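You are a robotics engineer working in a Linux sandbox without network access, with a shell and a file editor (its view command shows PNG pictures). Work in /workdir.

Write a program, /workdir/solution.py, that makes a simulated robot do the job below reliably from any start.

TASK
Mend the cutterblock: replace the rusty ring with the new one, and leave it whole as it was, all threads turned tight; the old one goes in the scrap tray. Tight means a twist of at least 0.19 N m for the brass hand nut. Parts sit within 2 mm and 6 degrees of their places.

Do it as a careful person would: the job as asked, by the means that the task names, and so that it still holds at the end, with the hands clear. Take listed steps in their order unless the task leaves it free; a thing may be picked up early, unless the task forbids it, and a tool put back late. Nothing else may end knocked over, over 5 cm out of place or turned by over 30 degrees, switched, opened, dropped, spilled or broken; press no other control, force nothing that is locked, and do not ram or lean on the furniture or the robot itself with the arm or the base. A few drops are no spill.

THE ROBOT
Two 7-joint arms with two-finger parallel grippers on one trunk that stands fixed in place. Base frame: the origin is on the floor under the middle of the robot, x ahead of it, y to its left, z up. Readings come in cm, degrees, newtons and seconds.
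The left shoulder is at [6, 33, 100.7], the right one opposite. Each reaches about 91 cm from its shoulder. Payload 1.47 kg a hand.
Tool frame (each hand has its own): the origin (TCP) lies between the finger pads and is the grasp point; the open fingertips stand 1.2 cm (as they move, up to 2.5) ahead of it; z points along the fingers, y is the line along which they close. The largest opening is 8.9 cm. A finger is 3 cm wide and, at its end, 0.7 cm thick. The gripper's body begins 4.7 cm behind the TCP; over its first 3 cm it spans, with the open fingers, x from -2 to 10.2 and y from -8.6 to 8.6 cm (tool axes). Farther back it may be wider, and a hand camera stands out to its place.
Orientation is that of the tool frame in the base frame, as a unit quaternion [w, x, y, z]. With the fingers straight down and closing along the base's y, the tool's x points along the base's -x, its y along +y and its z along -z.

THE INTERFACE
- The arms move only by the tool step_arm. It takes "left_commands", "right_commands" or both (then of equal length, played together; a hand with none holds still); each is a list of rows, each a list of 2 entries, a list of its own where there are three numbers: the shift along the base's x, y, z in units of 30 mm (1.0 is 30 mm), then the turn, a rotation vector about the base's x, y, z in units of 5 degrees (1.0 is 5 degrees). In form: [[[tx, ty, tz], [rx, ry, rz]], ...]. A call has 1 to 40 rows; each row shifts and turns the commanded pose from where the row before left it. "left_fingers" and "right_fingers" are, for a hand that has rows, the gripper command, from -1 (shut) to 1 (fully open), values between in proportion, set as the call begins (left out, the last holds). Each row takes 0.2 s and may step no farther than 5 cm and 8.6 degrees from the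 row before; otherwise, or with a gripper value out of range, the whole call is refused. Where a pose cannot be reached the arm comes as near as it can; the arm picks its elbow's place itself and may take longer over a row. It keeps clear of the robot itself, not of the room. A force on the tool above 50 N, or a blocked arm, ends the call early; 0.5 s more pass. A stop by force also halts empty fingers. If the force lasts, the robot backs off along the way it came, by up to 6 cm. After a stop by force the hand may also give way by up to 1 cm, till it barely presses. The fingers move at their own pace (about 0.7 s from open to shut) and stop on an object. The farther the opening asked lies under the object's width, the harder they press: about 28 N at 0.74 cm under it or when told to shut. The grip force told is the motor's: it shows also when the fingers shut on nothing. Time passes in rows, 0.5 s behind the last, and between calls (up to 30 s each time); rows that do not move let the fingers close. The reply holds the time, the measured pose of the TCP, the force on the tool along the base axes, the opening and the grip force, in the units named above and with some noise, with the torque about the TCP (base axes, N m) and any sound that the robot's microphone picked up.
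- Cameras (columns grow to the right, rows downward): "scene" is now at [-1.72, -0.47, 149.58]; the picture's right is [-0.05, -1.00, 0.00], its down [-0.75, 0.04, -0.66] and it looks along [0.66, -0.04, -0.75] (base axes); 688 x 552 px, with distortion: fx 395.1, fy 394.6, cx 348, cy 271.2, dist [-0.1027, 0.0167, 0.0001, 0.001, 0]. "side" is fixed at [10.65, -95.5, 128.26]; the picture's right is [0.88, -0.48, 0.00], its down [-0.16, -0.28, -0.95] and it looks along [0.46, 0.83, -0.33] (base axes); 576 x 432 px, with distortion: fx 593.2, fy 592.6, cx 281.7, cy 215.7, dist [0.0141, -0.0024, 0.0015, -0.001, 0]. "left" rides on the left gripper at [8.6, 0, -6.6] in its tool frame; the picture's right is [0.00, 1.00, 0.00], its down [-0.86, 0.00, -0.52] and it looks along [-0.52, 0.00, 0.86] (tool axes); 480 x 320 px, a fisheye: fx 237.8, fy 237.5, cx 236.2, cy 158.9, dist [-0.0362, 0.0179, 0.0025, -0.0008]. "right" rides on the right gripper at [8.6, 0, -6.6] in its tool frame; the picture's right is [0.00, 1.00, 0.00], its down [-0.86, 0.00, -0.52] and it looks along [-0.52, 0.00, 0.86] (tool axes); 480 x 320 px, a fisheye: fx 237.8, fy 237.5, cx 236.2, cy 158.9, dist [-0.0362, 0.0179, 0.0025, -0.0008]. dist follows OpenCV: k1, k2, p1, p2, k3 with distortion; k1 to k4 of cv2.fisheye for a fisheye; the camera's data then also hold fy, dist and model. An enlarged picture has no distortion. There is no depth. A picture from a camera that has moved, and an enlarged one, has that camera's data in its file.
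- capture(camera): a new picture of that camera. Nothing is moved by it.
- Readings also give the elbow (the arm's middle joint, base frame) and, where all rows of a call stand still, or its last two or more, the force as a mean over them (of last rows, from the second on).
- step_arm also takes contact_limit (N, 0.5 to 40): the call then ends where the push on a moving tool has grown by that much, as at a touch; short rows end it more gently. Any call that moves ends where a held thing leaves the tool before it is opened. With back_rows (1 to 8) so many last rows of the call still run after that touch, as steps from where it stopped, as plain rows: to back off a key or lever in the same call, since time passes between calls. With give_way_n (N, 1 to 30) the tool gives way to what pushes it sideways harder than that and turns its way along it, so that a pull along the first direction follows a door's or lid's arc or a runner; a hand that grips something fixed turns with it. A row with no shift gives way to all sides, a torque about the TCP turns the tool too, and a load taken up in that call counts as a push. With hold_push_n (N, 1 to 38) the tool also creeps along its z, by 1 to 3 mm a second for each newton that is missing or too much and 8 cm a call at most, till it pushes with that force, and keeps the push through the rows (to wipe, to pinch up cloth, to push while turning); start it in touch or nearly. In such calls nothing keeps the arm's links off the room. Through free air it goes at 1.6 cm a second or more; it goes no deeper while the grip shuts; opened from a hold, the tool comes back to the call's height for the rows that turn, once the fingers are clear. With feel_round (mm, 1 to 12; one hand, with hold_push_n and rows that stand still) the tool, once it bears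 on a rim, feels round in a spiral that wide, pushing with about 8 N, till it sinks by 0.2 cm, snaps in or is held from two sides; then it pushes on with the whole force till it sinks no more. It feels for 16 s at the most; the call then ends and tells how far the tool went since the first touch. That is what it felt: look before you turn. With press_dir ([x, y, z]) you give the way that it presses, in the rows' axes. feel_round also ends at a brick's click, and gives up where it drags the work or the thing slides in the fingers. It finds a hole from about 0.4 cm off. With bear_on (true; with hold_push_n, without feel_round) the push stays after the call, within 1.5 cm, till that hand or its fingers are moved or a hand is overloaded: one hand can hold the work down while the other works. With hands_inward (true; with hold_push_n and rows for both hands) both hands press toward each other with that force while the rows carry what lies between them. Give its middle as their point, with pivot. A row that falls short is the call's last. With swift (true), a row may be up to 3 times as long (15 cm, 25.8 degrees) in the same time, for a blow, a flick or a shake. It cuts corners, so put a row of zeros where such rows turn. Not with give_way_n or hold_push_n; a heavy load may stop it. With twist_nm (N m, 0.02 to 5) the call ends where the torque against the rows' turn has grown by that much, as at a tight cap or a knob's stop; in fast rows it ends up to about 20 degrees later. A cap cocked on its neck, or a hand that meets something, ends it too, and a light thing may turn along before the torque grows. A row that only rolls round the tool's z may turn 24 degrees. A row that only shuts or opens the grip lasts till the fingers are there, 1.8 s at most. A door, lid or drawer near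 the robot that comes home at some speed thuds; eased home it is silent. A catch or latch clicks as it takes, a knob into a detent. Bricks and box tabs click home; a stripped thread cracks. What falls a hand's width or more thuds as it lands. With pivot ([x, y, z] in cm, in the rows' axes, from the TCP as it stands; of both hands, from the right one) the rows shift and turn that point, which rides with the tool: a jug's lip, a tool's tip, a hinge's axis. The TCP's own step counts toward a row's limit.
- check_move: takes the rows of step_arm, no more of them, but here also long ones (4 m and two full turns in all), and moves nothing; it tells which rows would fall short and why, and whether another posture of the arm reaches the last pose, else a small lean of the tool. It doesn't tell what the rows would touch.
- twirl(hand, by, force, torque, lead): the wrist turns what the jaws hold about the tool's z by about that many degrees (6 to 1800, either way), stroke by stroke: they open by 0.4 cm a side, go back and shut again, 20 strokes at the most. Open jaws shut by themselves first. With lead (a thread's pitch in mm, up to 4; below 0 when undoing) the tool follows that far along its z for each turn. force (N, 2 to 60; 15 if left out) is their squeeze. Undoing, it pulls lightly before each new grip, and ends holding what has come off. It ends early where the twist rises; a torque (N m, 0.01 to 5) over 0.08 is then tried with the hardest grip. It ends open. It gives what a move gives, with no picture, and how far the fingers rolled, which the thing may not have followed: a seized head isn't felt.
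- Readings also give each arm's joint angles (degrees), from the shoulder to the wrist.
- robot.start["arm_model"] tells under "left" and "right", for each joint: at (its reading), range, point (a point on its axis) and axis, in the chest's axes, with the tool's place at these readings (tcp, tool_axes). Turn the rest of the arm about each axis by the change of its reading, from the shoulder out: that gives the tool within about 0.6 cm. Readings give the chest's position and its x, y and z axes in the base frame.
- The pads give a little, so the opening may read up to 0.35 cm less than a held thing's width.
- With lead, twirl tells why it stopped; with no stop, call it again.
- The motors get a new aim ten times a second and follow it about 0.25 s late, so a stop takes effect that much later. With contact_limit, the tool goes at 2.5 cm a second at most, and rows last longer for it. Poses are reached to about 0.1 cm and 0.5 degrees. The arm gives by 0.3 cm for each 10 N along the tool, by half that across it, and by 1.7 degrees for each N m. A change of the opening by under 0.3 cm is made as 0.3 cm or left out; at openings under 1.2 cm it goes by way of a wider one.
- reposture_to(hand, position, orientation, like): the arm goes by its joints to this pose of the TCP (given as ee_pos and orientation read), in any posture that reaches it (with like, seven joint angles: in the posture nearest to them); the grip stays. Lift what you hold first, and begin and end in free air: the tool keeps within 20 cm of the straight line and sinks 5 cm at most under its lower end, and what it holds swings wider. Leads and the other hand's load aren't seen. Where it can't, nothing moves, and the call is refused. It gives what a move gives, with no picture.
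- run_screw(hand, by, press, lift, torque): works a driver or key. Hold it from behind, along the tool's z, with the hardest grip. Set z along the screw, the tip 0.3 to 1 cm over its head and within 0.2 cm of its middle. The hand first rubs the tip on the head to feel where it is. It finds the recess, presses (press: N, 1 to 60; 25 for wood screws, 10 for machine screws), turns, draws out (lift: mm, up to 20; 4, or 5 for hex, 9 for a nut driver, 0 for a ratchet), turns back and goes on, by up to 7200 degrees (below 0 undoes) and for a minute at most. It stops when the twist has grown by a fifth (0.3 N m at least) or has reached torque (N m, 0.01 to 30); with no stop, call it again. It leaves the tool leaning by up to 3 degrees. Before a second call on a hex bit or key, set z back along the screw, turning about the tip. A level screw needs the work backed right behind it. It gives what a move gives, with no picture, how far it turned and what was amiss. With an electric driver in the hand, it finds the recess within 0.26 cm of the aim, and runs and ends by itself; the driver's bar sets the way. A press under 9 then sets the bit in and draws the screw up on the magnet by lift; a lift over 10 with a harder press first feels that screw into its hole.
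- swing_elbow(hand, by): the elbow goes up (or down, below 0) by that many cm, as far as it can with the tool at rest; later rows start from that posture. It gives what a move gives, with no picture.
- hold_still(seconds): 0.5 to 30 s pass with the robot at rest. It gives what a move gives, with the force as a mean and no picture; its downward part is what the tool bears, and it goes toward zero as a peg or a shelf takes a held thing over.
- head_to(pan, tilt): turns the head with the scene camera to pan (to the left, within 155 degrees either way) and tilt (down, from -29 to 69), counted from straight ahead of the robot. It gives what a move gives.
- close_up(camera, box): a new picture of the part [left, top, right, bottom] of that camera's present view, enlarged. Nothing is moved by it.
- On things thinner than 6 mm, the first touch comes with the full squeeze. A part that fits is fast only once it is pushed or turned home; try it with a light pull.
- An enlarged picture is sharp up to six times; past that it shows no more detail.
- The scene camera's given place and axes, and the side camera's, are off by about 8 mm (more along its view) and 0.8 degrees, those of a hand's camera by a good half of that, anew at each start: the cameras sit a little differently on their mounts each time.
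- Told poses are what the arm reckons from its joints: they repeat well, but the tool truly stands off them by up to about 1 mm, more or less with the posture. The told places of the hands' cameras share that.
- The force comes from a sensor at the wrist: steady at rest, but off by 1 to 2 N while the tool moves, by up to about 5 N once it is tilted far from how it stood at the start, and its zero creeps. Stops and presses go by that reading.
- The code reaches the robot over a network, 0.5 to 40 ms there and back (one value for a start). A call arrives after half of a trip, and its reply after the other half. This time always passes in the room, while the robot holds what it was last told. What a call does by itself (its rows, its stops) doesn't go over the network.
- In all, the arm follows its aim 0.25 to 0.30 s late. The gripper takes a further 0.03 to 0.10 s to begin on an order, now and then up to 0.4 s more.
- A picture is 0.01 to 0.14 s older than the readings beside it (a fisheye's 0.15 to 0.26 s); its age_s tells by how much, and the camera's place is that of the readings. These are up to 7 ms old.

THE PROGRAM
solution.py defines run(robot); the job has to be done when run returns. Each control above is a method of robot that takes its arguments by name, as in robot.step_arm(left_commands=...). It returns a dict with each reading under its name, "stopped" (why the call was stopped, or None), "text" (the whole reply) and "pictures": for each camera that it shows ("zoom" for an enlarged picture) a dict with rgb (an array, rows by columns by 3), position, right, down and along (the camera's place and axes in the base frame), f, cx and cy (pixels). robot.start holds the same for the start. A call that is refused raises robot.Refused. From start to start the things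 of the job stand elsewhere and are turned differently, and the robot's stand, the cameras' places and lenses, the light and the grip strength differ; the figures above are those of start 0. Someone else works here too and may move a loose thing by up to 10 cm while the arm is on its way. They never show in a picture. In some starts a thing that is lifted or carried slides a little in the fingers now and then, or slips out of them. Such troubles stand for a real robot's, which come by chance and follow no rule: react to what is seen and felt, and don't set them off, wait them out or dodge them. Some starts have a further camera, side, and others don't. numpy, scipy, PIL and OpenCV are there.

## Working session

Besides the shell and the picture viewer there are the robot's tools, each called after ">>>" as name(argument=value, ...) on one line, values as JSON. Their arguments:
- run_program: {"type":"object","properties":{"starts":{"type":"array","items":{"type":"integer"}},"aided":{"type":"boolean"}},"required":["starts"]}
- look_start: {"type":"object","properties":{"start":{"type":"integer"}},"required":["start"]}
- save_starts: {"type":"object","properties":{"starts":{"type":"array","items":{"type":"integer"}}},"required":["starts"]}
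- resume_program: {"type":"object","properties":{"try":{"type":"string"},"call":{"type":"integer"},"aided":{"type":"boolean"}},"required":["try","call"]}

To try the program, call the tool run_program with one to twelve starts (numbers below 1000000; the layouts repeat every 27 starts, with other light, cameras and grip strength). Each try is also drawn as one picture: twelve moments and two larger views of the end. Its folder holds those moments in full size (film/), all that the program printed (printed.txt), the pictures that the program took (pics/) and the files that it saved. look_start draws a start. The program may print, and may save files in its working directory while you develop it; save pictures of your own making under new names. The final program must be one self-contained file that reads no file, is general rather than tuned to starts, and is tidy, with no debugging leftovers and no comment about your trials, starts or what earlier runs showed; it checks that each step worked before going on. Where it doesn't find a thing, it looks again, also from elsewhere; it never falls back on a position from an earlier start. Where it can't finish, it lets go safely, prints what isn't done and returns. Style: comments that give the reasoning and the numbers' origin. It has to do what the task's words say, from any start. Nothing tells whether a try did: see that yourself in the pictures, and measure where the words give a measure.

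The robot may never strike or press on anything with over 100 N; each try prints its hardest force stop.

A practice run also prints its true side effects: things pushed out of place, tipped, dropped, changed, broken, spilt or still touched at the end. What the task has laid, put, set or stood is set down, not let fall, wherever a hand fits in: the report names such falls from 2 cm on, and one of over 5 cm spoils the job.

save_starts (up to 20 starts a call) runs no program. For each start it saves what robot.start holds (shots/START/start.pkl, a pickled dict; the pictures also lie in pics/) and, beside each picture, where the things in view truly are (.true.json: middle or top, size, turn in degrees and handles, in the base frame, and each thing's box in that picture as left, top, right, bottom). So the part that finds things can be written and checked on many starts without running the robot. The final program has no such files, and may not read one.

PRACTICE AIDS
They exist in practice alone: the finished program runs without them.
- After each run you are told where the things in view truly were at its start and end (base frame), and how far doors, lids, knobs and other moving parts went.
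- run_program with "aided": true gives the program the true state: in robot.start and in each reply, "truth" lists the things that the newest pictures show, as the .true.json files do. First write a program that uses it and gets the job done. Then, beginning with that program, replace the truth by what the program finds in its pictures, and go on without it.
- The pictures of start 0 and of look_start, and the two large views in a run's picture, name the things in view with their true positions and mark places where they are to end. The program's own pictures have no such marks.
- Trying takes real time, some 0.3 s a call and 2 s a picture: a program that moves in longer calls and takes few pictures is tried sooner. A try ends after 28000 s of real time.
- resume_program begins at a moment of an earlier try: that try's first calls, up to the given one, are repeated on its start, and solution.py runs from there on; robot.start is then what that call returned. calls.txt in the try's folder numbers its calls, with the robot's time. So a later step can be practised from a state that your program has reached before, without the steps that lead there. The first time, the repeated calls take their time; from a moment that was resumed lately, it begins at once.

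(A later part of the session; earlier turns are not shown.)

View /workdir/pics/m_scene.png

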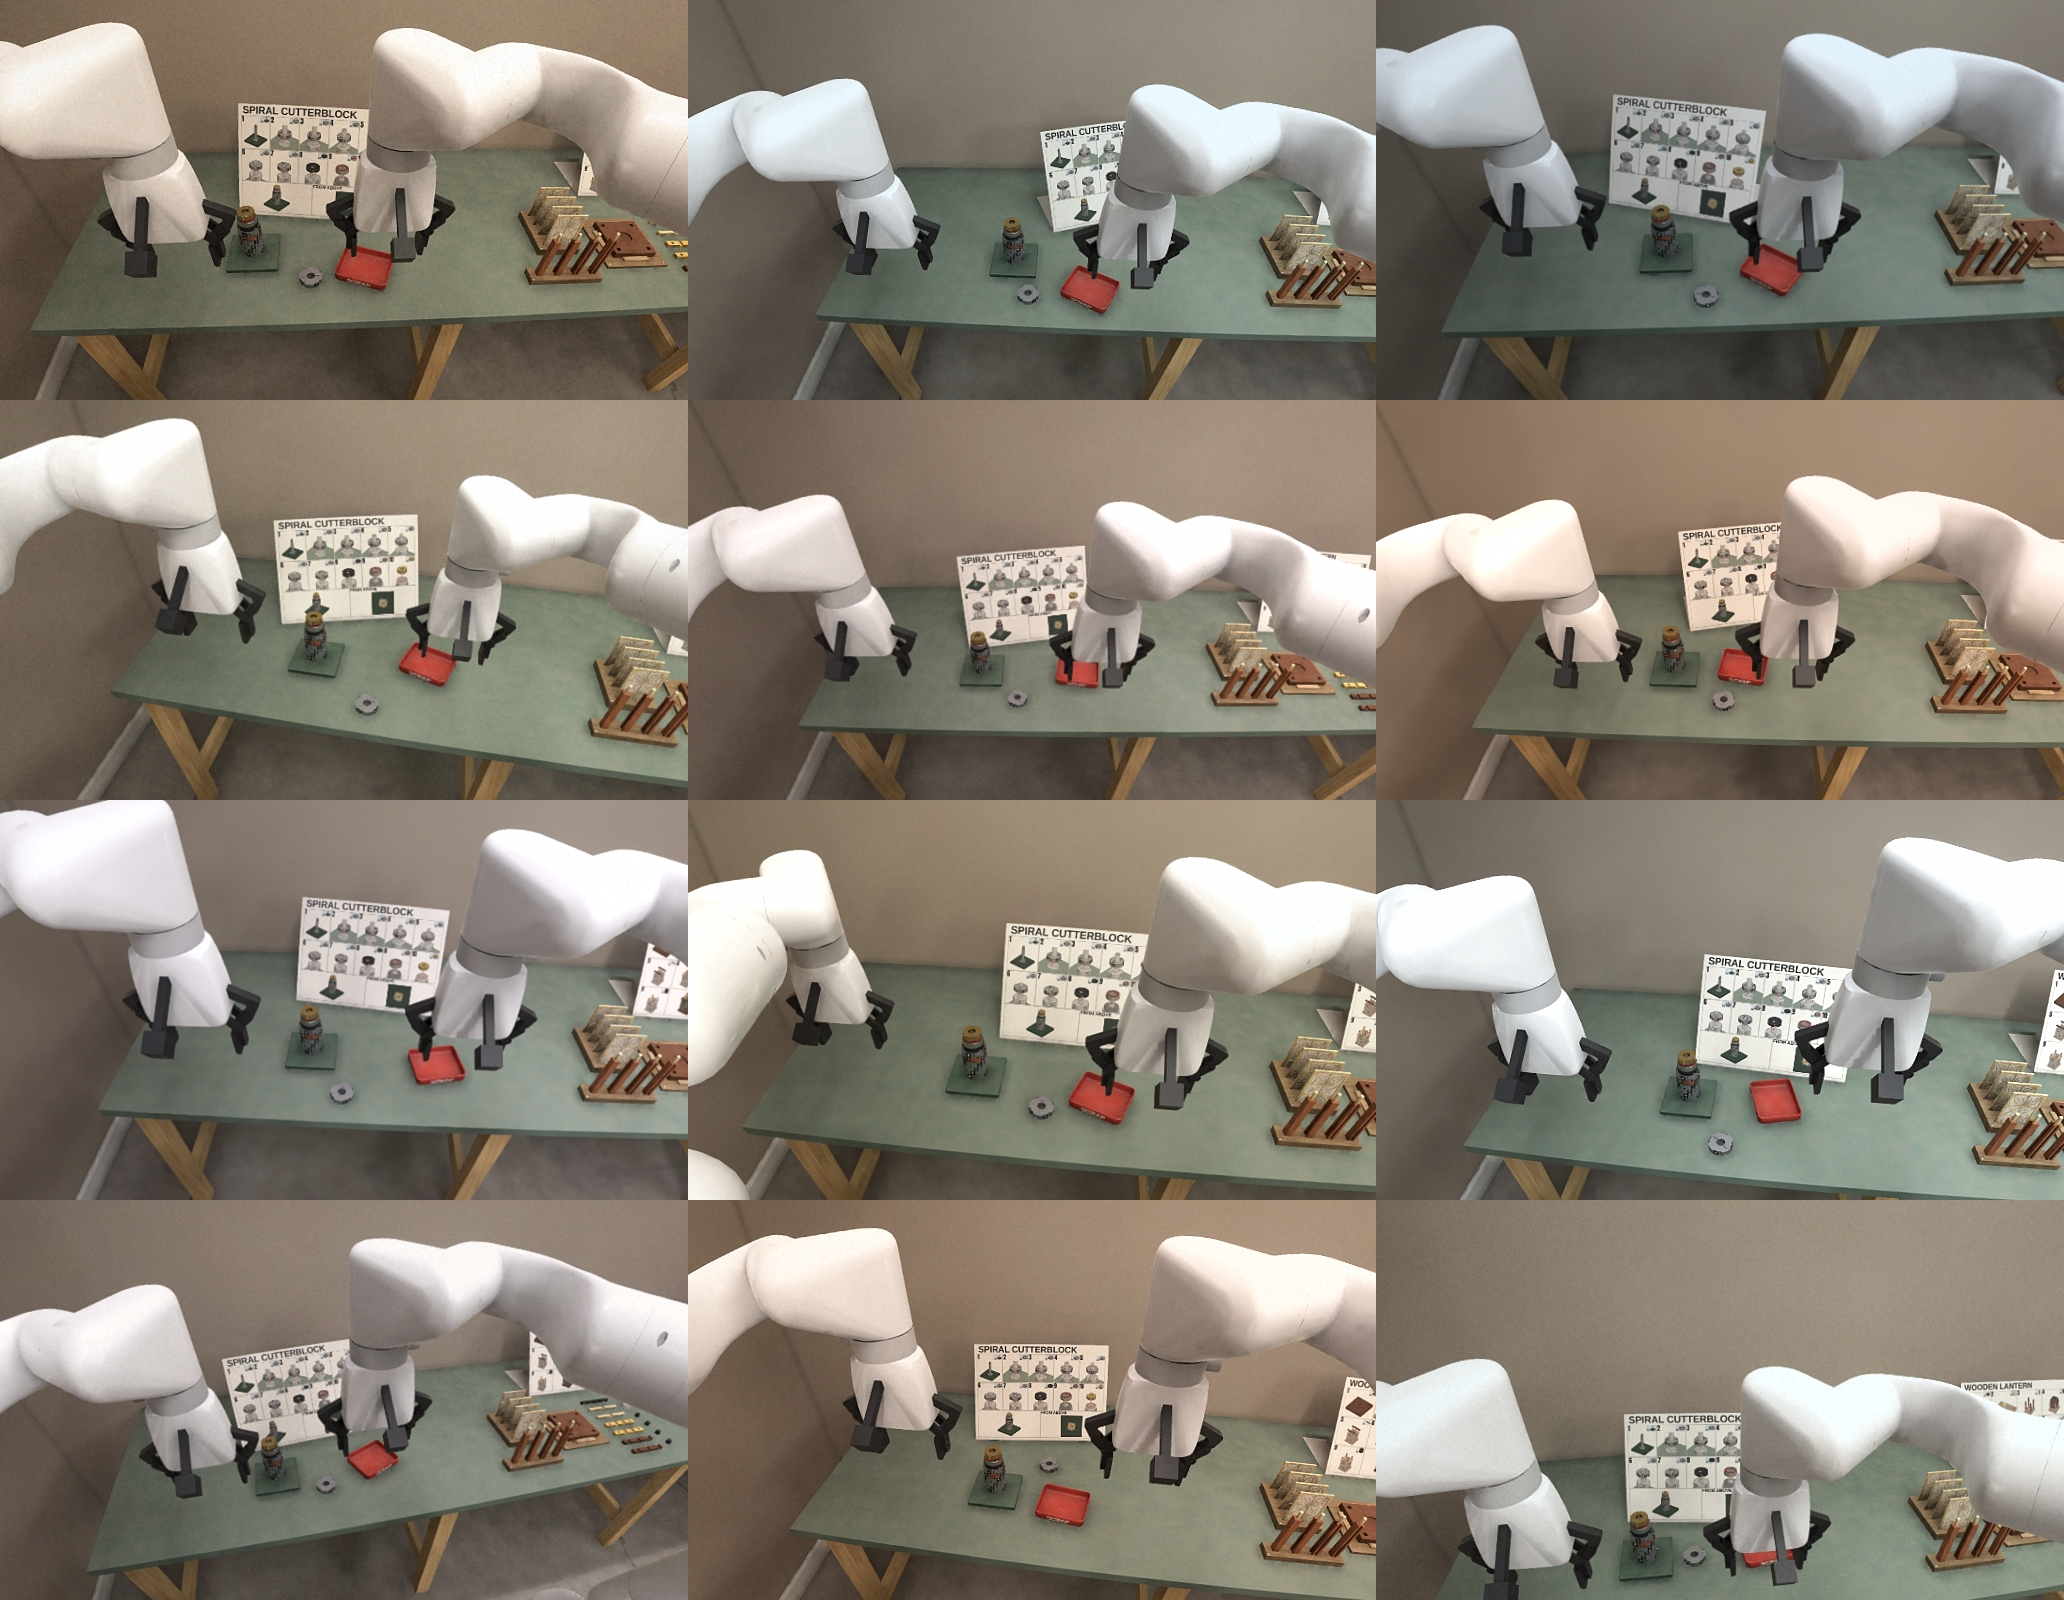

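```bash
cd /workdir; python3 -c "
import json,glob,pickle
names=set()
for s in range(27):
    seen={}
    for c in ['scene','right','left','side']:
        try: d=json.load(open(f'shots/{s}/pics/000_{c}.true.json'))
        except Exception as e: continue
        for t in d['things']:
            names.add(t['name'])
            if 'centre' in t: seen[(t['name'],tuple(t['centre']))]=t
    st=pickle.load(open(f'shots/{s}/start.pkl','rb'))
    o=[]
    for k,t in seen.items():
        if t['name'] in('rusty ring','scrap tray') or (t['name']=='ring' and t['centre'][2]<76) or t['name'] not in ('ring','top collar','guide bearing','brass hand nut','setting stand'): o.append((t['name'],t['centre'],t['yaw']))
    print(s, sorted(o), len(st['pictures']), st['left_ee_pos'],st['right_ee_pos'])
print(names)
"
```

```text
0 [('ring', [60.5, 2.2, 74.9], 75.0), ('rusty ring', [69.5, 17.0, 82.7], 10.0), ('scrap tray', [63.0, -11.3, 75.2], -111.0)] 4 [34.92, 17.89, 111.16] [37.73, -10.49, 109.19]
1 [('ring', [57.1, 7.3, 74.9], 83.0), ('rusty ring', [69.5, 12.0, 82.7], 10.0), ('scrap tray', [59.3, -9.2, 75.2], -118.0)] 4 [37.72, 26.79, 107.53] [37.67, -10.53, 106.75]
2 [('ring', [55.3, 2.1, 74.9], -127.0), ('rusty ring', [69.5, 12.0, 82.7], 10.0), ('scrap tray', [62.5, -14.2, 75.2], -127.0)] 4 [40.4, 22.64, 109.07] [37.67, -10.81, 107.91]
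3 [('ring', [60.5, 10.8, 74.9], 100.0), ('rusty ring', [74.5, 27.0, 82.7], 10.0), ('scrap tray', [77.3, -3.0, 75.2], -110.0)] 4 [39.58, 31.07, 112.32] [50.16, -5.0, 104.48]
4 [('ring', [58.2, 5.5, 74.9], 14.0), ('rusty ring', [69.5, 17.0, 82.7], 10.0)] 4 [36.93, 27.95, 109.83] [37.7, -10.64, 108.25]
5 [('ring', [58.4, 2.9, 74.9], -33.0), ('rusty ring', [69.5, 17.0, 82.7], 10.0)] 4 [39.86, 23.54, 105.4] [38.28, -8.19, 108.71]
6 [('ring', [55.5, 3.3, 74.9], 155.0), ('rusty ring', [69.5, 12.0, 82.7], 10.0)] 4 [33.39, 20.48, 113.93] [36.37, -14.55, 110.82]
7 [('ring', [61.0, 5.2, 74.9], -21.0), ('rusty ring', [69.5, 22.0, 82.7], 10.0), ('scrap tray', [65.2, -8.7, 75.2], -112.0)] 4 [46.69, 35.57, 105.77] [37.96, -9.83, 109.28]
8 [('ring', [55.6, 7.3, 74.9], 27.0), ('rusty ring', [69.5, 17.0, 82.7], 10.0)] 4 [36.61, 28.28, 109.91] [37.37, -11.81, 114.57]
9 [('ring', [62.9, -7.0, 74.9], 66.0), ('rusty ring', [69.5, 7.0, 82.7], 10.0)] 4 [36.89, 13.16, 111.27] [36.98, -12.94, 113.57]
10 [('ring', [82.1, 8.6, 74.9], -108.0), ('rusty ring', [69.5, 22.0, 82.7], 10.0)] 4 [38.78, 25.3, 115.11] [38.27, -8.36, 115.29]
11 [('ring', [69.0, 0.0, 74.9], 84.0), ('rusty ring', [69.5, 12.0, 82.7], 10.0)] 4 [34.43, 18.67, 111.32] [37.66, -10.67, 107.16]
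12 [('ring', [55.5, 21.5, 74.9], -46.0), ('rusty ring', [69.5, 27.0, 82.7], 10.0)] 4 [50.29, 42.27, 104.88] [38.78, -5.51, 111.52]
13 [('ring', [54.5, 5.0, 74.9], -166.0), ('rusty ring', [69.5, 17.0, 82.7], 10.0), ('scrap tray', [62.4, -7.6, 75.2], -95.0)] 4 [33.22, 20.77, 113.65] [37.7, -10.41, 111.59]
14 [('ring', [68.6, 7.6, 74.9], 164.0), ('rusty ring', [74.5, 22.0, 82.7], 10.0), ('scrap tray', [74.9, -6.3, 75.2], -73.0)] 4 [37.73, 26.8, 112.56] [48.34, -8.58, 104.36]
15 [('ring', [58.8, 2.9, 74.9], -135.0), ('rusty ring', [69.5, 17.0, 82.7], 10.0), ('scrap tray', [59.6, -14.9, 75.2], -107.0)] 4 [37.5, 27.07, 114.74] [37.57, -11.08, 110.45]
16 [('ring', [75.8, -6.1, 74.9], 172.0), ('rusty ring', [69.5, 7.0, 82.7], 10.0), ('scrap tray', [60.5, -12.7, 75.2], -165.0)] 4 [40.3, 22.75, 105.98] [36.85, -13.28, 108.87]
17 [('ring', [61.6, 11.4, 74.9], 136.0), ('rusty ring', [74.5, 22.0, 82.7], 10.0)] 4 [41.16, 30.16, 114.11] [37.84, -10.21, 112.94]
18 [('ring', [67.1, 13.4, 74.9], -141.0), ('rusty ring', [69.5, 27.0, 82.7], 10.0), ('scrap tray', [58.4, -0.1, 75.2], -107.0)] 4 [34.41, 35.86, 111.97] [39.1, -2.76, 105.19]
19 [('ring', [59.9, -7.8, 74.9], -142.0), ('rusty ring', [69.5, 7.0, 82.7], 10.0)] 4 [35.45, 16.47, 112.18] [37.32, -11.88, 111.45]
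20 [('ring', [75.9, 0.3, 74.9], 77.0), ('rusty ring', [69.5, 17.0, 82.7], 10.0), ('scrap tray', [59.6, -10.6, 75.2], -77.0)] 4 [33.44, 20.41, 112.14] [38.78, -5.34, 106.58]
21 [('ring', [55.7, -1.5, 74.9], -89.0), ('rusty ring', [69.5, 22.0, 82.7], 10.0), ('scrap tray', [69.2, 0.2, 75.2], -17.0)] 4 [40.72, 28.92, 104.97] [45.38, -9.03, 105.05]
22 [('ring', [69.8, 6.3, 74.9], 73.0), ('rusty ring', [69.5, 22.0, 82.7], 10.0), ('scrap tray', [57.9, -5.4, 75.2], -101.0)] 4 [35.65, 29.58, 111.44] [38.84, -4.93, 104.91]
23 [('ring', [56.0, 8.5, 74.9], 3.0), ('rusty ring', [69.5, 22.0, 82.7], 10.0), ('scrap tray', [70.5, 2.1, 75.2], -134.0)] 4 [50.45, 42.73, 107.17] [38.73, -5.82, 105.11]
24 [('ring', [63.1, -3.1, 74.9], -116.0), ('rusty ring', [69.5, 12.0, 82.7], 10.0)] 4 [35.52, 16.47, 109.27] [37.77, -10.28, 108.65]
25 [('ring', [70.7, 6.6, 74.9], 125.0), ('rusty ring', [74.5, 22.0, 82.7], 10.0)] 4 [39.2, 24.59, 104.6] [38.25, -8.51, 106.19]
26 [('ring', [70.4, 5.0, 74.9], -15.0), ('rusty ring', [74.5, 22.0, 82.7], 10.0)] 4 [37.56, 31.93, 112.52] [38.45, -7.52, 107.55]
{'top collar', 'scrap tray', 'guide bearing', 'brass hand nut', 'ring', 'setting stand', 'rusty ring'}
```

```bash
cd /workdir; mkdir -p dev; cat > dev/base.py <<'EOF'
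import numpy as np, cv2, pickle
from scipy.spatial.transform import Rotation as Rot
from PIL import Image

def R_of(q):
    return Rot.from_quat([q[1],q[2],q[3],q[0]]).as_matrix()
DOWN=np.diag([-1.,1,-1])
def Rz(d): return Rot.from_euler('z',d,degrees=True).as_matrix()
def Ry(d): return Rot.from_euler('y',d,degrees=True).as_matrix()
def Rx(d): return Rot.from_euler('x',d,degrees=True).as_matrix()
def project(p,P):
    P=np.atleast_2d(np.asarray(P,float))-p['position']
    x,y,z=P@p['right'],P@p['down'],P@p['along']
    d=p.get('dist'); fy=p.get('fy',p['f'])
    if d is None: u,v=x/z,y/z
    elif p.get('model')=='fisheye':
        r=np.hypot(x,y)+1e-12; t=np.arctan2(r,z); t2=t*t
        td=t*(1+t2*(d[0]+t2*(d[1]+t2*(d[2]+t2*d[3]))))
        u,v=x/r*td,y/r*td
    else:
        a,b=x/z,y/z; r2=a*a+b*b; k=1+r2*(d[0]+r2*(d[1]+r2*d[4]))
        u=a*k+2*d[2]*a*b+d[3]*(r2+2*a*a); v=b*k+d[2]*(r2+2*b*b)+2*d[3]*a*b
    return np.stack([p['f']*u+p['cx'],fy*v+p['cy']],1)
class Arm:
    def __init__(s,robot,hand):
        s.r=robot; s.h=hand; s.last=robot.start
        s.p=np.array(robot.start[hand+'_ee_pos'],float); s.R=R_of(robot.start[hand+'_orientation'])
    def sync(s,rep=None):
        if rep is not None: s.last=rep
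        s.p=np.array(s.last[s.h+'_ee_pos'],float); s.R=R_of(s.last[s.h+'_orientation'])
    def go(s,p=None,R=None,step=3.0,turn=8.0,fingers=None,extra=0,**kw):
        p=s.p if p is None else np.array(p,float); R=s.R if R is None else R
        d=p-s.p; rv=np.degrees(Rot.from_matrix(R@s.R.T).as_rotvec())
        n=max(1,int(np.ceil(np.linalg.norm(d)/step-1e-6)),int(np.ceil(np.linalg.norm(rv)/turn-1e-6)))
        rows=[[list(d/n/3),list(rv/n/5)]]*n+[[[0,0,0],[0,0,0]]]*extra
        for i in range(0,len(rows),40):
            a={s.h+'_commands':rows[i:i+40]}
            if fingers is not None: a[s.h+'_fingers']=fingers
            s.last=s.r.step_arm(**a,**kw)
            if s.last['stopped']: break
        if s.last['stopped']: s.sync()
        else: s.p=p; s.R=R
        return s.last
    def show(s,tag=''):
        l=s.last;h=s.h
        print(tag,'t',l['time_s'],'pos',l[h+'_ee_pos'],'cmd',np.round(s.p,2),'q',l[h+'_orientation'],'F',l[h+'_ft_force'],'T',l[h+'_wrist_torque'],'w',l[h+'_gripper_width'],'g',l[h+'_grasp_force'],'J',l[h+'_joint angles'],'stop',l['stopped'])
def zoom(robot,cam,pic,P,half,name=None):
    u,v=project(pic,P)[0]
    H,W=pic['rgb'].shape[:2]
    hv=half*H/W
    u=np.clip(u,half,W-half); v=np.clip(v,hv,H-hv)
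    r=robot.close_up(camera=cam,box=[float(u-half),float(v-hv),float(u+half),float(v+hv)])
    z=r['pictures']['zoom']
    if name: 
        Image.fromarray(z['rgb']).save(name+'.png'); pickle.dump(z,open(name+'.pkl','wb'))
    return z
def cap(robot,cam,name=None):
    z=robot.capture(camera=cam)['pictures'][cam]
    if name: 
        Image.fromarray(z['rgb']).save(name+'.png'); pickle.dump(z,open(name+'.pkl','wb'))
    return z
EOF
cat dev/base.py > solution.py; cat >> solution.py <<'EOF'
def run(robot):
    st=robot.start
    print(st.get('truth'))
    C=np.array([69.5,17,83.]); N=np.array([60.5,2.2,75])
    sc=st['pictures']['scene']; sd=st['pictures']['side']
    z=zoom(robot,'scene',sc,C,50,'z_scene_stack'); print({k:v for k,v in z.items() if k!='rgb'},z['rgb'].shape)
    zoom(robot,'side',sd,C,60,'z_side_stack')
    zoom(robot,'scene',sc,N,40,'z_scene_ring')
    L=Arm(robot,'left'); Rr=Arm(robot,'right')
    r=Rr.go([35,-35,109]); print(r['text']); print(list(r['pictures']))
    L.go([66,17,97],DOWN); L.show()
    p=cap(robot,'left','l1'); z=zoom(robot,'left',p,C,70,'l1z');print({k:v for k,v in z.items() if k!='rgb'},z['rgb'].shape)
    L.go([60.5,2.2,97]); L.go([60.5,2.2,80]); L.show()
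    p=cap(robot,'left','l2'); zoom(robot,'left',p,N,70,'l2z')
    L.go([55,17,84]); L.show()
    p=cap(robot,'left','l3'); zoom(robot,'left',p,C,70,'l3z')
    L.go([40,35,105])
    p=cap(robot,'scene','s2')
    r=robot.close_up(camera='scene',box=[225,90,400,230]); Image.fromarray(r['pictures']['zoom']['rgb']).save('card.png')
    print(r['text'])
EOF
```

```text
(no output)
```

>>> run_program(starts=[0], aided=true)

```text
start 0: the program ran to its end; ended at 16 s after 17 calls; force stops 0; side effects: none; picture: runs/003_start0/film.png
truly, at the start (base frame, cm): ring middle [69.5, 17.0, 77.1], turned -70.0 degrees; ring middle [69.5, 17.0, 78.5], turned -50.0 degrees; ring middle [69.5, 17.0, 79.9], turned -30.0 degrees; ring middle [69.5, 17.0, 81.3], turned -10.0 degrees; ring middle [60.5, 2.2, 74.9], turned 75.0 degrees; ring middle [69.5, 17.0, 84.1], turned 30.0 degrees; top collar middle [69.5, 17.0, 85.2], turned 50.0 degrees; guide bearing middle [69.5, 17.0, 86.5], turned -90.0 degrees; brass hand nut middle [69.5, 17.0, 88.1], turned -90.0 degrees; rusty ring middle [69.5, 17.0, 82.7], turned 10.0 degrees; scrap tray top [63.0, -11.3, 74.4], turned -111.0 degrees; scrap tray middle [63.0, -11.3, 75.2], turned -111.0 degrees
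truly, at the end (base frame, cm): ring middle [69.5, 17.0, 77.1], turned -70.0 degrees; ring middle [69.5, 17.0, 78.5], turned -50.0 degrees; ring middle [69.5, 17.0, 79.9], turned -30.0 degrees; ring middle [69.5, 17.0, 81.3], turned -10.0 degrees; ring middle [60.5, 2.2, 74.9], turned 75.0 degrees; ring middle [69.5, 17.0, 84.1], turned 30.0 degrees; top collar middle [69.5, 17.0, 85.2], turned 50.0 degrees; guide bearing middle [69.5, 17.0, 86.5], turned -90.0 degrees; brass hand nut middle [69.5, 17.0, 88.1], turned -90.0 degrees; rusty ring middle [69.5, 17.0, 82.7], turned 10.0 degrees; scrap tray top [63.0, -11.3, 74.4], turned -111.0 degrees; grooved post middle [58.5, -55.5, 82.3], turned -90.0 degrees; grooved post middle [58.5, -60.5, 82.3], turned 0.0 degrees
e': [4.6, 4.6, 1.4], 'yaw': -90.0, 'tilt': 0, 'foot_top_z': [85.8, 87.2]}, {'name': 'brass hand nut', 'centre': [69.5, 17.0, 88.1], 'size': [4.1, 4.1, 1.7], 'yaw': -90.0, 'tilt': 0, 'foot_top_z': [87.3, 89.0]}, {'name': 'rusty ring', 'centre': [69.5, 17.0, 82.7], 'size': [5.7, 5.7, 1.8], 'yaw': 10.0, 'tilt': 0, 'foot_top_z': [81.8, 83.6]}, {'name': 'scrap tray', 'top': [63.0, -11.3, 74.4], 'size': [12.4, 10.4], 'yaw': -111.0}, {'name': 'scrap tray', 'centre': [63.0, -11.3, 75.2], 'size': [13.0, 11.0, 2.5], 'yaw': -111.0, 'tilt': 0, 'foot_top_z': [74.0, 76.5]}]
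{'position': array([ -1.72,  -0.47, 149.58]), 'right': array([-0.0549, -0.9985,  0.    ]), 'down': array([-0.7515,  0.0413, -0.6585]), 'along': array([ 0.6575, -0.0361, -0.7526]), 'f': 2649.4, 'cx': 935.5, 'cy': 523.1, 'age_s': 0.1} (548, 688, 3)
time_s: 3.2
left_ee_pos: [34.92, 17.9, 111.16]
left_orientation: [0.0, -0.001, 1.0, 0.0]
left_ft_force: [0.3, -0.2, 0.2]
left_wrist_torque: [0.04, 0.04, 0.01]
left_gripper_width: 8.88
left_grasp_force: 0.1
left_joint angles: [68.8, -34.1, -28.2, 119.4, -15.4, 91.4, -135.4]
left_elbow: [3.81, 45.59, 127.61]
right_ee_pos: [35.02, -34.98, 109.04]
right_orientation: [0.0, 0.0, 1.0, 0.002]
right_ft_force: [-0.1, 0.1, -0.2]
right_wrist_torque: [-0.01, -0.02, 0.01]
right_gripper_width: 8.88
right_grasp_force: 0.0
right_joint angles: [40.9, -43.8, -28.5, 127.7, -19.1, 92.2, -161.2]
right_elbow: [-5.2, -45.99, 125.0]
right joints allow a turn about the tool's z of: [360.0, -80.0]
chest position: [-0.01, 0.01, 100.7]
chest axes: [[1.0, 0.0, 0.0], [0.0, 1.0, -0.0001], [0.0, 0.0001, 1.0]]
head pan, tilt: [-3.1, 48.8]
[]
 t 6.2 pos [65.98, 17.04, 97.07] cmd [66. 17. 97.] q [0.0, 0.0, 1.0, 0.001] F [0.0, 0.0, 0.6] T [-0.02, 0.0, 0.01] w 8.88 g 0.1 J [37.3, 34.3, -32.8, 74.1, 18.2, 76.8, -175.1] stop None
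{'position': array([ 57.28,  17.13, 103.51]), 'right': array([-0.002 ,  1.    ,  0.0036]), 'down': array([ 8.572e-01, -2.000e-04,  5.151e-01]), 'along': array([ 0.5151,  0.0041, -0.8572]), 'f': 775.8, 'cx': 246.3, 'cy': 248.5, 'age_s': 0.222} (480, 480, 3)
 t 10.2 pos [60.47, 2.25, 79.98] cmd [60.5  2.2 80. ] q [0.0, 0.0, 1.0, 0.001] F [0.3, 0.1, -0.1] T [-0.01, 0.04, 0.01] w 8.88 g 0.0 J [49.9, 44.3, -26.9, 86.1, 22.6, 55.1, -163.5] stop None
 t 12.4 pos [54.87, 17.01, 84.02] cmd [55. 17. 84.] q [0.001, 0.0, 1.0, 0.0] F [0.2, 0.0, 0.1] T [0.0, 0.03, 0.0] w 8.88 g 0.0 J [50.6, 21.2, -34.6, 116.2, 16.2, 47.2, -173.2] stop None
3.75 times; it has an f, cx and cy of its own
```

```bash
cd /workdir; ls -R runs/003_start0 | head -70; cat runs/003_start0/calls.txt | cut -c1-200; cat > dev/mont.py <<'EOF'
import sys
from PIL import Image, ImageDraw
def mont(out,files,cols=3,size=None,label=True):
    ims=[Image.open(f).convert('RGB') for f in files]
    if size: ims=[im.resize((size,int(im.size[1]*size/im.size[0])),Image.LANCZOS) for im in ims]
    W=max(i.size[0] for i in ims);H=max(i.size[1] for i in ims)
    rows=(len(ims)+cols-1)//cols
    M=Image.new('RGB',(W*cols,H*rows))
    for i,im in enumerate(ims):
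        M.paste(im,((i%cols)*W,(i//cols)*H))
        if label: ImageDraw.Draw(M).text(((i%cols)*W+3,(i//cols)*H+3),'/'.join(files[i].split('/')[-2:]),fill=(255,255,0))
    M.save(out)
if __name__=='__main__':
    mont(sys.argv[1],sys.argv[4:],int(sys.argv[2]),int(sys.argv[3]) or None)
EOF
cd runs/003_start0; python3 ../../dev/mont.py ../../pics/m.png 3 0 z_scene_stack.png z_side_stack.png z_scene_ring.png l1z.png l2z.png l3z.png l1.png l2.png l3.png
```

```text
runs/003_start0:
calls.txt
card.png
film
film.png
l1.pkl
l1.png
l1z.pkl
l1z.png
l2.pkl
l2.png
l2z.pkl
l2z.png
l3.pkl
l3.png
l3z.pkl
l3z.png
pics
printed.txt
s2.pkl
s2.png
solution.py
z_scene_ring.pkl
z_scene_ring.png
z_scene_stack.pkl
z_scene_stack.png
z_side_stack.pkl
z_side_stack.png

runs/003_start0/film:
00_0s.png
01_0s.png
02_6s.png
03_6s.png
04_6s.png
05_12s.png
06_12s.png
07_16s.png
08_16s.png
09_16s.png
10_16s.png
11_16s.png

runs/003_start0/pics:
000_left.json
000_left.png
000_right.json
000_right.png
000_scene.json
000_scene.png
000_side.json
000_side.png
001_zoom.json
001_zoom.png
002_zoom.json
002_zoom.png
003_zoom.json
003_zoom.png
007_left.json
007_left.png
008_zoom.json
008_zoom.png
011_left.json
011_left.png
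012_zoom.json
012_zoom.png
015_left.json
015_left.png
016_zoom.json
016_zoom.png
1 0.1 s close_up
2 0.4 s close_up
3 0.6 s close_up
4 3.2 s step_arm
5 6.2 s step_arm
6 6.2 s capture
7 6.3 s close_up
8 8.4 s step_arm
9 10.2 s step_arm
10 10.3 s capture
11 10.4 s close_up
12 12.4 s step_arm
13 12.4 s capture
14 12.6 s close_up
15 15.6 s step_arm
16 15.6 s capture
17 15.9 s close_up
```

View /workdir/pics/m.png

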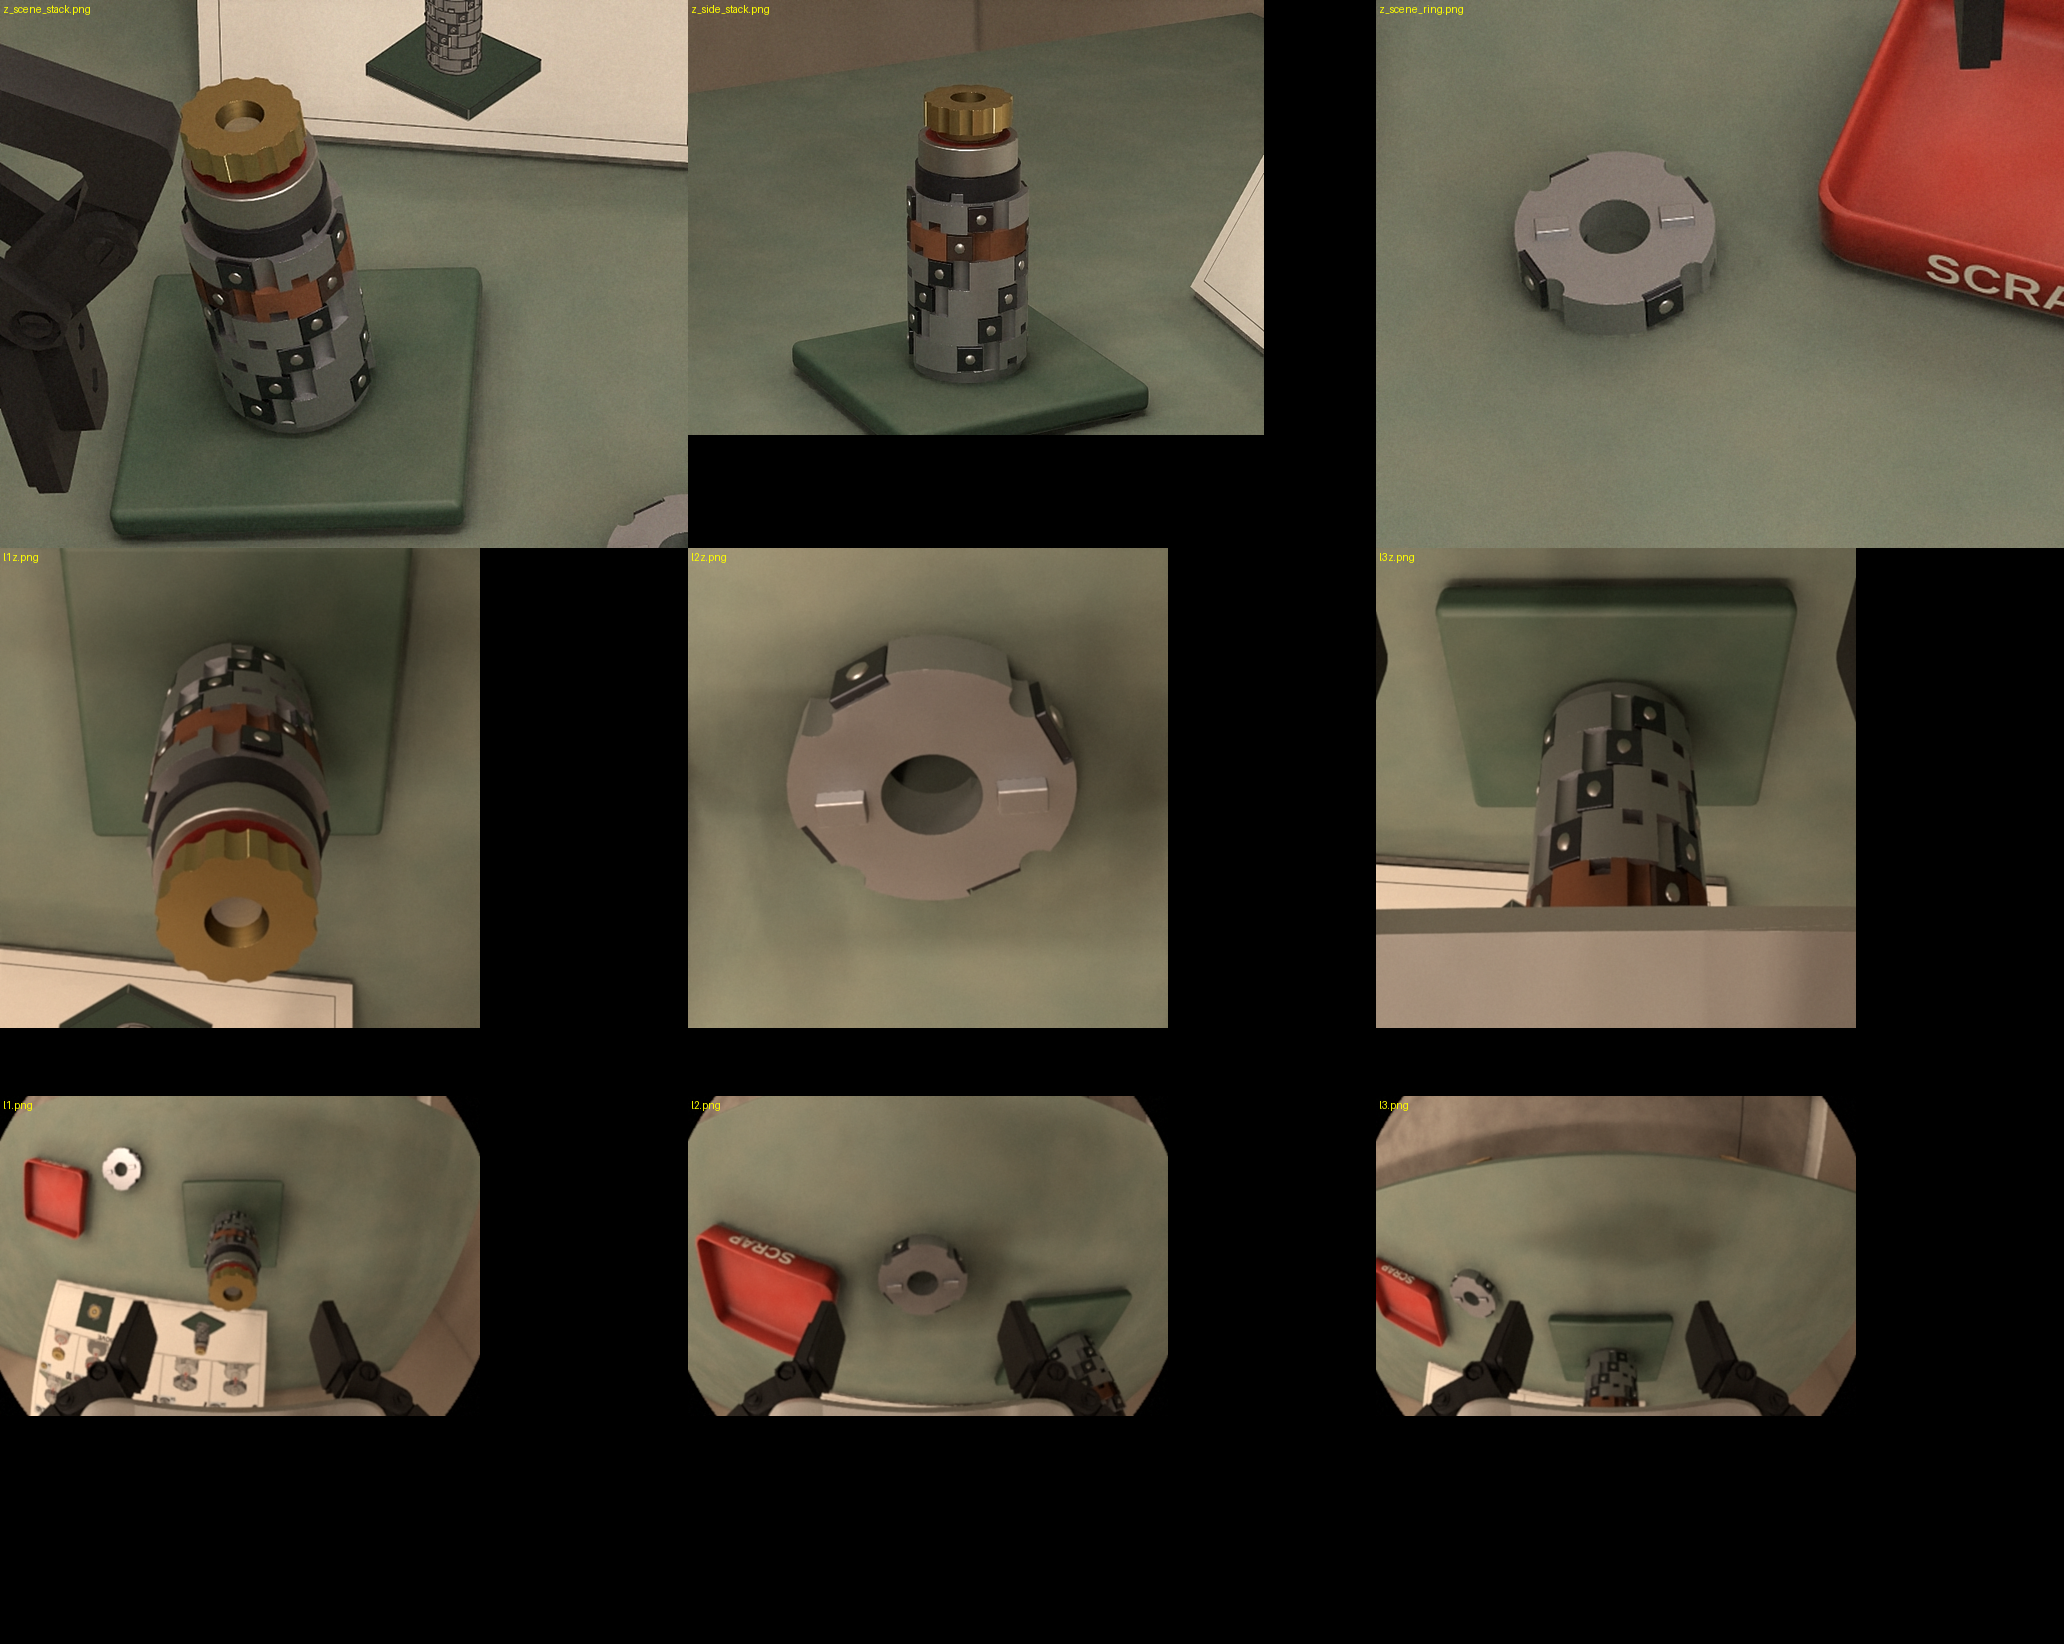

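View /workdir/runs/003_start0/card.png

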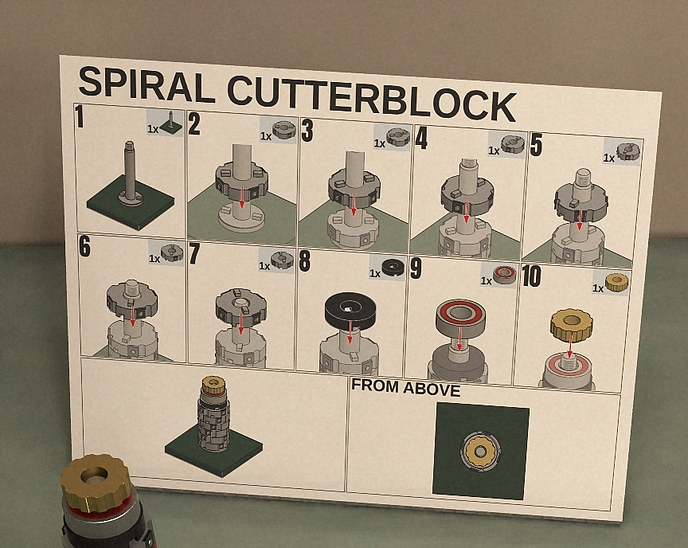

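```bash
cd /workdir; cat > dev/kin.py <<'EOF'
import numpy as np, pickle
from scipy.spatial.transform import Rotation as Rot
from scipy.optimize import least_squares
def fk(m,q):
    R=np.eye(3);t=np.zeros(3); pts=[]
    for i in range(7):
        a=np.array(m['axis'][i]);a/=np.linalg.norm(a);p=np.array(m['point'][i])
        Ri=Rot.from_rotvec(a*np.radians(q[i]-m['at'][i])).as_matrix()
        pts.append(R@p+t)
        t=R@(p-Ri@p)+t;R=R@Ri
    return R@np.array(m['tcp'])+t+[0,0,100.7], R@np.array(m['tool_axes']).T, np.array(pts)+[0,0,100.7]
if __name__=='__main__':
    st=pickle.load(open('shots/0/start.pkl','rb'))
    m=st['arm_model']['left']
    print(fk(m,[37.3, 34.3, -32.8, 74.1, 18.2, 76.8, -175.1]))
    for q4 in range(-3,60,4):
        q=list(m['at']);q[3]=q4
        p,R,pts=fk(m,q); print(q4,np.linalg.norm(pts[4]-pts[0]))
    p,R,pts=fk(m,m['at']); print(pts[6]-pts[5],p-pts[5])
EOF
python3 dev/kin.py
```

```text
(array([65.9957917 , 16.99680715, 97.03559139]), array([[-1.00000008e+00,  1.05246357e-03, -8.20195076e-04],
       [ 1.05077123e-03,  9.99999556e-01,  1.51049314e-03],
       [ 8.22953103e-04,  1.51028068e-03, -9.99999053e-01]]), array([[  6.        ,  33.        , 100.7       ],
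       [  6.        ,  33.        , 100.7       ],
       [ 19.13663737,  22.99420421, 124.90550989],
       [ 23.76033684,  23.05301784, 122.4158424 ],
       [ 58.44457361,  17.60907018, 121.72067806],
       [ 58.44457361,  17.60907018, 121.72067806],
       [ 66.0055529 ,  16.96766788, 112.01557656]]))
-3 63.24078062772197
1 63.70659568131538
5 64.09536218717275
9 64.40659620952806
13 64.63991050309455
17 64.79501487372102
21 64.87171645126314
25 64.8699198721405
29 64.78962736994818
33 64.63093877333205
37 64.39405141114531
41 64.07925992571667
45 63.68695599589865
49 63.21762797247027
53 62.67186042946596
57 62.05033363614324
[ 5.42 -5.32 -9.7 ] [  5.43  -5.3  -24.68]
```

```bash
cd /workdir; cat dev/base.py > solution.py; cat >> solution.py <<'EOF'
def run(robot):
    st=robot.start
    C=np.array([69.5,17,88.]); N=np.array([60.5,2.2,75])
    L=Arm(robot,'left'); Rr=Arm(robot,'right')
    Rr.go([35,-35,109])
    L.go([58,32,85],Rz(40)@DOWN); L.show()
    for w in [8.9,7.5,6.5,5.4,4.6,4.0,2.0,0]:
        L.go([58,32,77.2],fingers=w/8.9*2-1,extra=4)
        L.go([58,32,74.5],step=0.1,contact_limit=3); 
        r=robot.hold_still(seconds=0.5); L.sync(r); L.show('touch %.1f'%w)
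        L.go([58,32,77.2])
    L.go([58,32,95],fingers=1)
    L.go([69.5,17,95],Rz(90)@DOWN);L.show()
    L.go([69.5,17,89.9],fingers=5.5/8.9*2-1);L.show()
    p=cap(robot,'left','l1'); zoom(robot,'left',p,C,90,'l1z')
    sd=st['pictures']['side']
    zoom(robot,'side',sd,C,48,'s1z')
    r=L.go(fingers=-1,extra=4); L.show('grip'); print(r['text'])
    zoom(robot,'side',sd,C,48,'s2z')
    zoom(robot,'left',p,C,90,'l2z')
    r=robot.twirl(hand='left',by=-180,force=40,lead=-1.5); print(r['text']); print([t for t in r['truth'] if 'nut' in t['name']])
    zoom(robot,'side',sd,C,48,'s3z')
    p=robot.capture(camera='side'); print([t for t in p['truth'] if 'nut' in t['name']])
EOF
```

```text
(no output)
```

>>> run_program(starts=[0], aided=true)

```text
start 0: the program ran to its end; ended at 85 s after 46 calls; force stops 0; side effects: none; picture: runs/004_start0/film.png
truly, at the start (base frame, cm): ring middle [69.5, 17.0, 77.1], turned -70.0 degrees; ring middle [69.5, 17.0, 78.5], turned -50.0 degrees; ring middle [69.5, 17.0, 79.9], turned -30.0 degrees; ring middle [69.5, 17.0, 81.3], turned -10.0 degrees; ring middle [60.5, 2.2, 74.9], turned 75.0 degrees; ring middle [69.5, 17.0, 84.1], turned 30.0 degrees; top collar middle [69.5, 17.0, 85.2], turned 50.0 degrees; guide bearing middle [69.5, 17.0, 86.5], turned -90.0 degrees; brass hand nut middle [69.5, 17.0, 88.1], turned -90.0 degrees; rusty ring middle [69.5, 17.0, 82.7], turned 10.0 degrees; scrap tray top [63.0, -11.3, 74.4], turned -111.0 degrees; scrap tray middle [63.0, -11.3, 75.2], turned -111.0 degrees
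truly, at the end (base frame, cm): ring middle [69.5, 17.0, 77.1], turned -70.0 degrees; ring middle [69.5, 17.0, 78.5], turned -50.0 degrees; ring middle [69.5, 17.0, 79.9], turned -30.0 degrees; ring middle [69.5, 17.0, 81.3], turned -10.0 degrees; ring middle [60.5, 2.2, 74.9], turned 75.0 degrees; ring middle [69.5, 17.0, 84.1], turned 30.0 degrees; top collar middle [69.5, 17.0, 85.2], turned 50.0 degrees; guide bearing middle [69.5, 17.0, 86.5], turned -90.0 degrees; brass hand nut middle [69.5, 17.0, 88.2], turned 90.0 degrees; rusty ring middle [69.5, 17.0, 82.7], turned 10.0 degrees; scrap tray top [63.0, -11.3, 74.4], turned -111.0 degrees; setting stand middle [69.5, 17.0, 81.2], turned -90.0 degrees; leaflet middle [92.5, 0.8, 87.3], turned -98.0 degrees; scrap tray middle [63.0, -11.3, 75.2], turned -111.0 degrees; grooved post middle [58.5, -55.5, 82.3], turned -90.0 degrees; grooved post middle [58.5, -60.5, 82.3], turned 0.0 degrees
, -0.3, -0.2] T [0.04, 0.02, 0.0] w 8.88 g 0.0 J [39.1, 47.6, -46.0, 61.8, 32.6, 82.4, -90.5] stop None
 t 63.2 pos [69.47, 17.01, 89.92] cmd [69.5 17.  89.9] q [0.002, 0.708, -0.706, 0.001] F [0.1, -0.1, 0.2] T [0.01, 0.01, 0.0] w 5.49 g 0.1 J [41.6, 49.7, -46.8, 68.3, 35.2, 75.8, -92.6] stop None
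grip t 65.5 pos [69.51, 17.08, 89.92] cmd [69.5 17.  89.9] q [0.001, 0.708, -0.706, 0.001] F [0.2, 0.1, -0.1] T [0.0, 0.01, 0.0] w 4.12 g 27.7 J [41.6, 49.6, -46.8, 68.5, 35.2, 75.6, -92.7] stop None
time_s: 65.5
left_ee_pos: [69.51, 17.08, 89.92]
left_orientation: [0.001, 0.708, -0.706, 0.001]
left_ft_force: [0.2, 0.1, -0.1]
left_mean force: [0.3, -0.11, -0.03]
left_wrist_torque: [0.0, 0.01, 0.0]
left_gripper_width: 4.12
left_grasp_force: 27.7
left_joint angles: [41.6, 49.6, -46.8, 68.5, 35.2, 75.6, -92.7]
left_elbow: [26.99, 19.49, 116.89]
right_ee_pos: [35.01, -34.94, 109.0]
right_orientation: [0.0, 0.0, 1.0, 0.0]
right_ft_force: [-0.1, 0.3, 0.1]
right_mean force: [-0.12, 0.19, -0.08]
right_wrist_torque: [-0.04, 0.0, 0.0]
right_gripper_width: 8.88
right_grasp_force: 0.0
right_joint angles: [40.9, -43.8, -28.3, 127.8, -19.2, 92.1, -161.1]
right_elbow: [-5.21, -46.01, 125.1]
left joints allow a turn about the tool's z of: [90.0, -280.0]
chest position: [-0.01, 0.0, 100.7]
chest axes: [[1.0, 0.0, 0.0], [0.0, 1.0, 0.0], [0.0, 0.0, 1.0]]
head pan, tilt: [-3.1, 48.8]
time_s: 84.4
left_ee_pos: [69.52, 17.05, 90.03]
left_orientation: [-0.002, 0.71, 0.704, 0.002]
left_ft_force: [0.0, 0.0, 0.1]
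left_mean force: [0.11, 0.01, 0.02]
left_wrist_torque: [0.01, 0.0, 0.01]
left_gripper_width: 6.16
left_grasp_force: 0.1
left_joint angles: [48.0, 57.4, -63.1, 66.9, 49.0, 81.9, 81.6]
left_elbow: [26.89, 16.8, 114.5]
right_ee_pos: [35.01, -34.94, 109.0]
right_orientation: [0.0, 0.0, 1.0, 0.0]
right_ft_force: [0.0, 0.2, -0.1]
right_mean force: [-0.02, 0.31, -0.02]
right_wrist_torque: [-0.03, 0.01, 0.0]
right_gripper_width: 8.88
right_grasp_force: 0.1
right_joint angles: [40.9, -43.8, -28.3, 127.8, -19.2, 92.1, -161.1]
right_elbow: [-5.21, -46.01, 125.1]
chest position: [-0.01, 0.0, 100.7]
chest axes: [[1.0, 0.0, 0.0], [0.0, 1.0, 0.0], [0.0, 0.0, 1.0]]
head pan, tilt: [-3.1, 48.8]
fingers rolled: -180.0
strokes: 3
[{'name': 'brass hand nut', 'centre': [69.5, 17.0, 88.2], 'size': [4.1, 4.1, 1.7], 'yaw': 90.0, 'tilt': 0, 'foot_top_z': [87.4, 89.1]}]
[{'name': 'brass hand nut', 'centre': [69.5, 17.0, 88.2], 'size': [4.1, 4.1, 1.7], 'yaw': 90.0, 'tilt': 0, 'foot_top_z': [87.4, 89.1]}]
```

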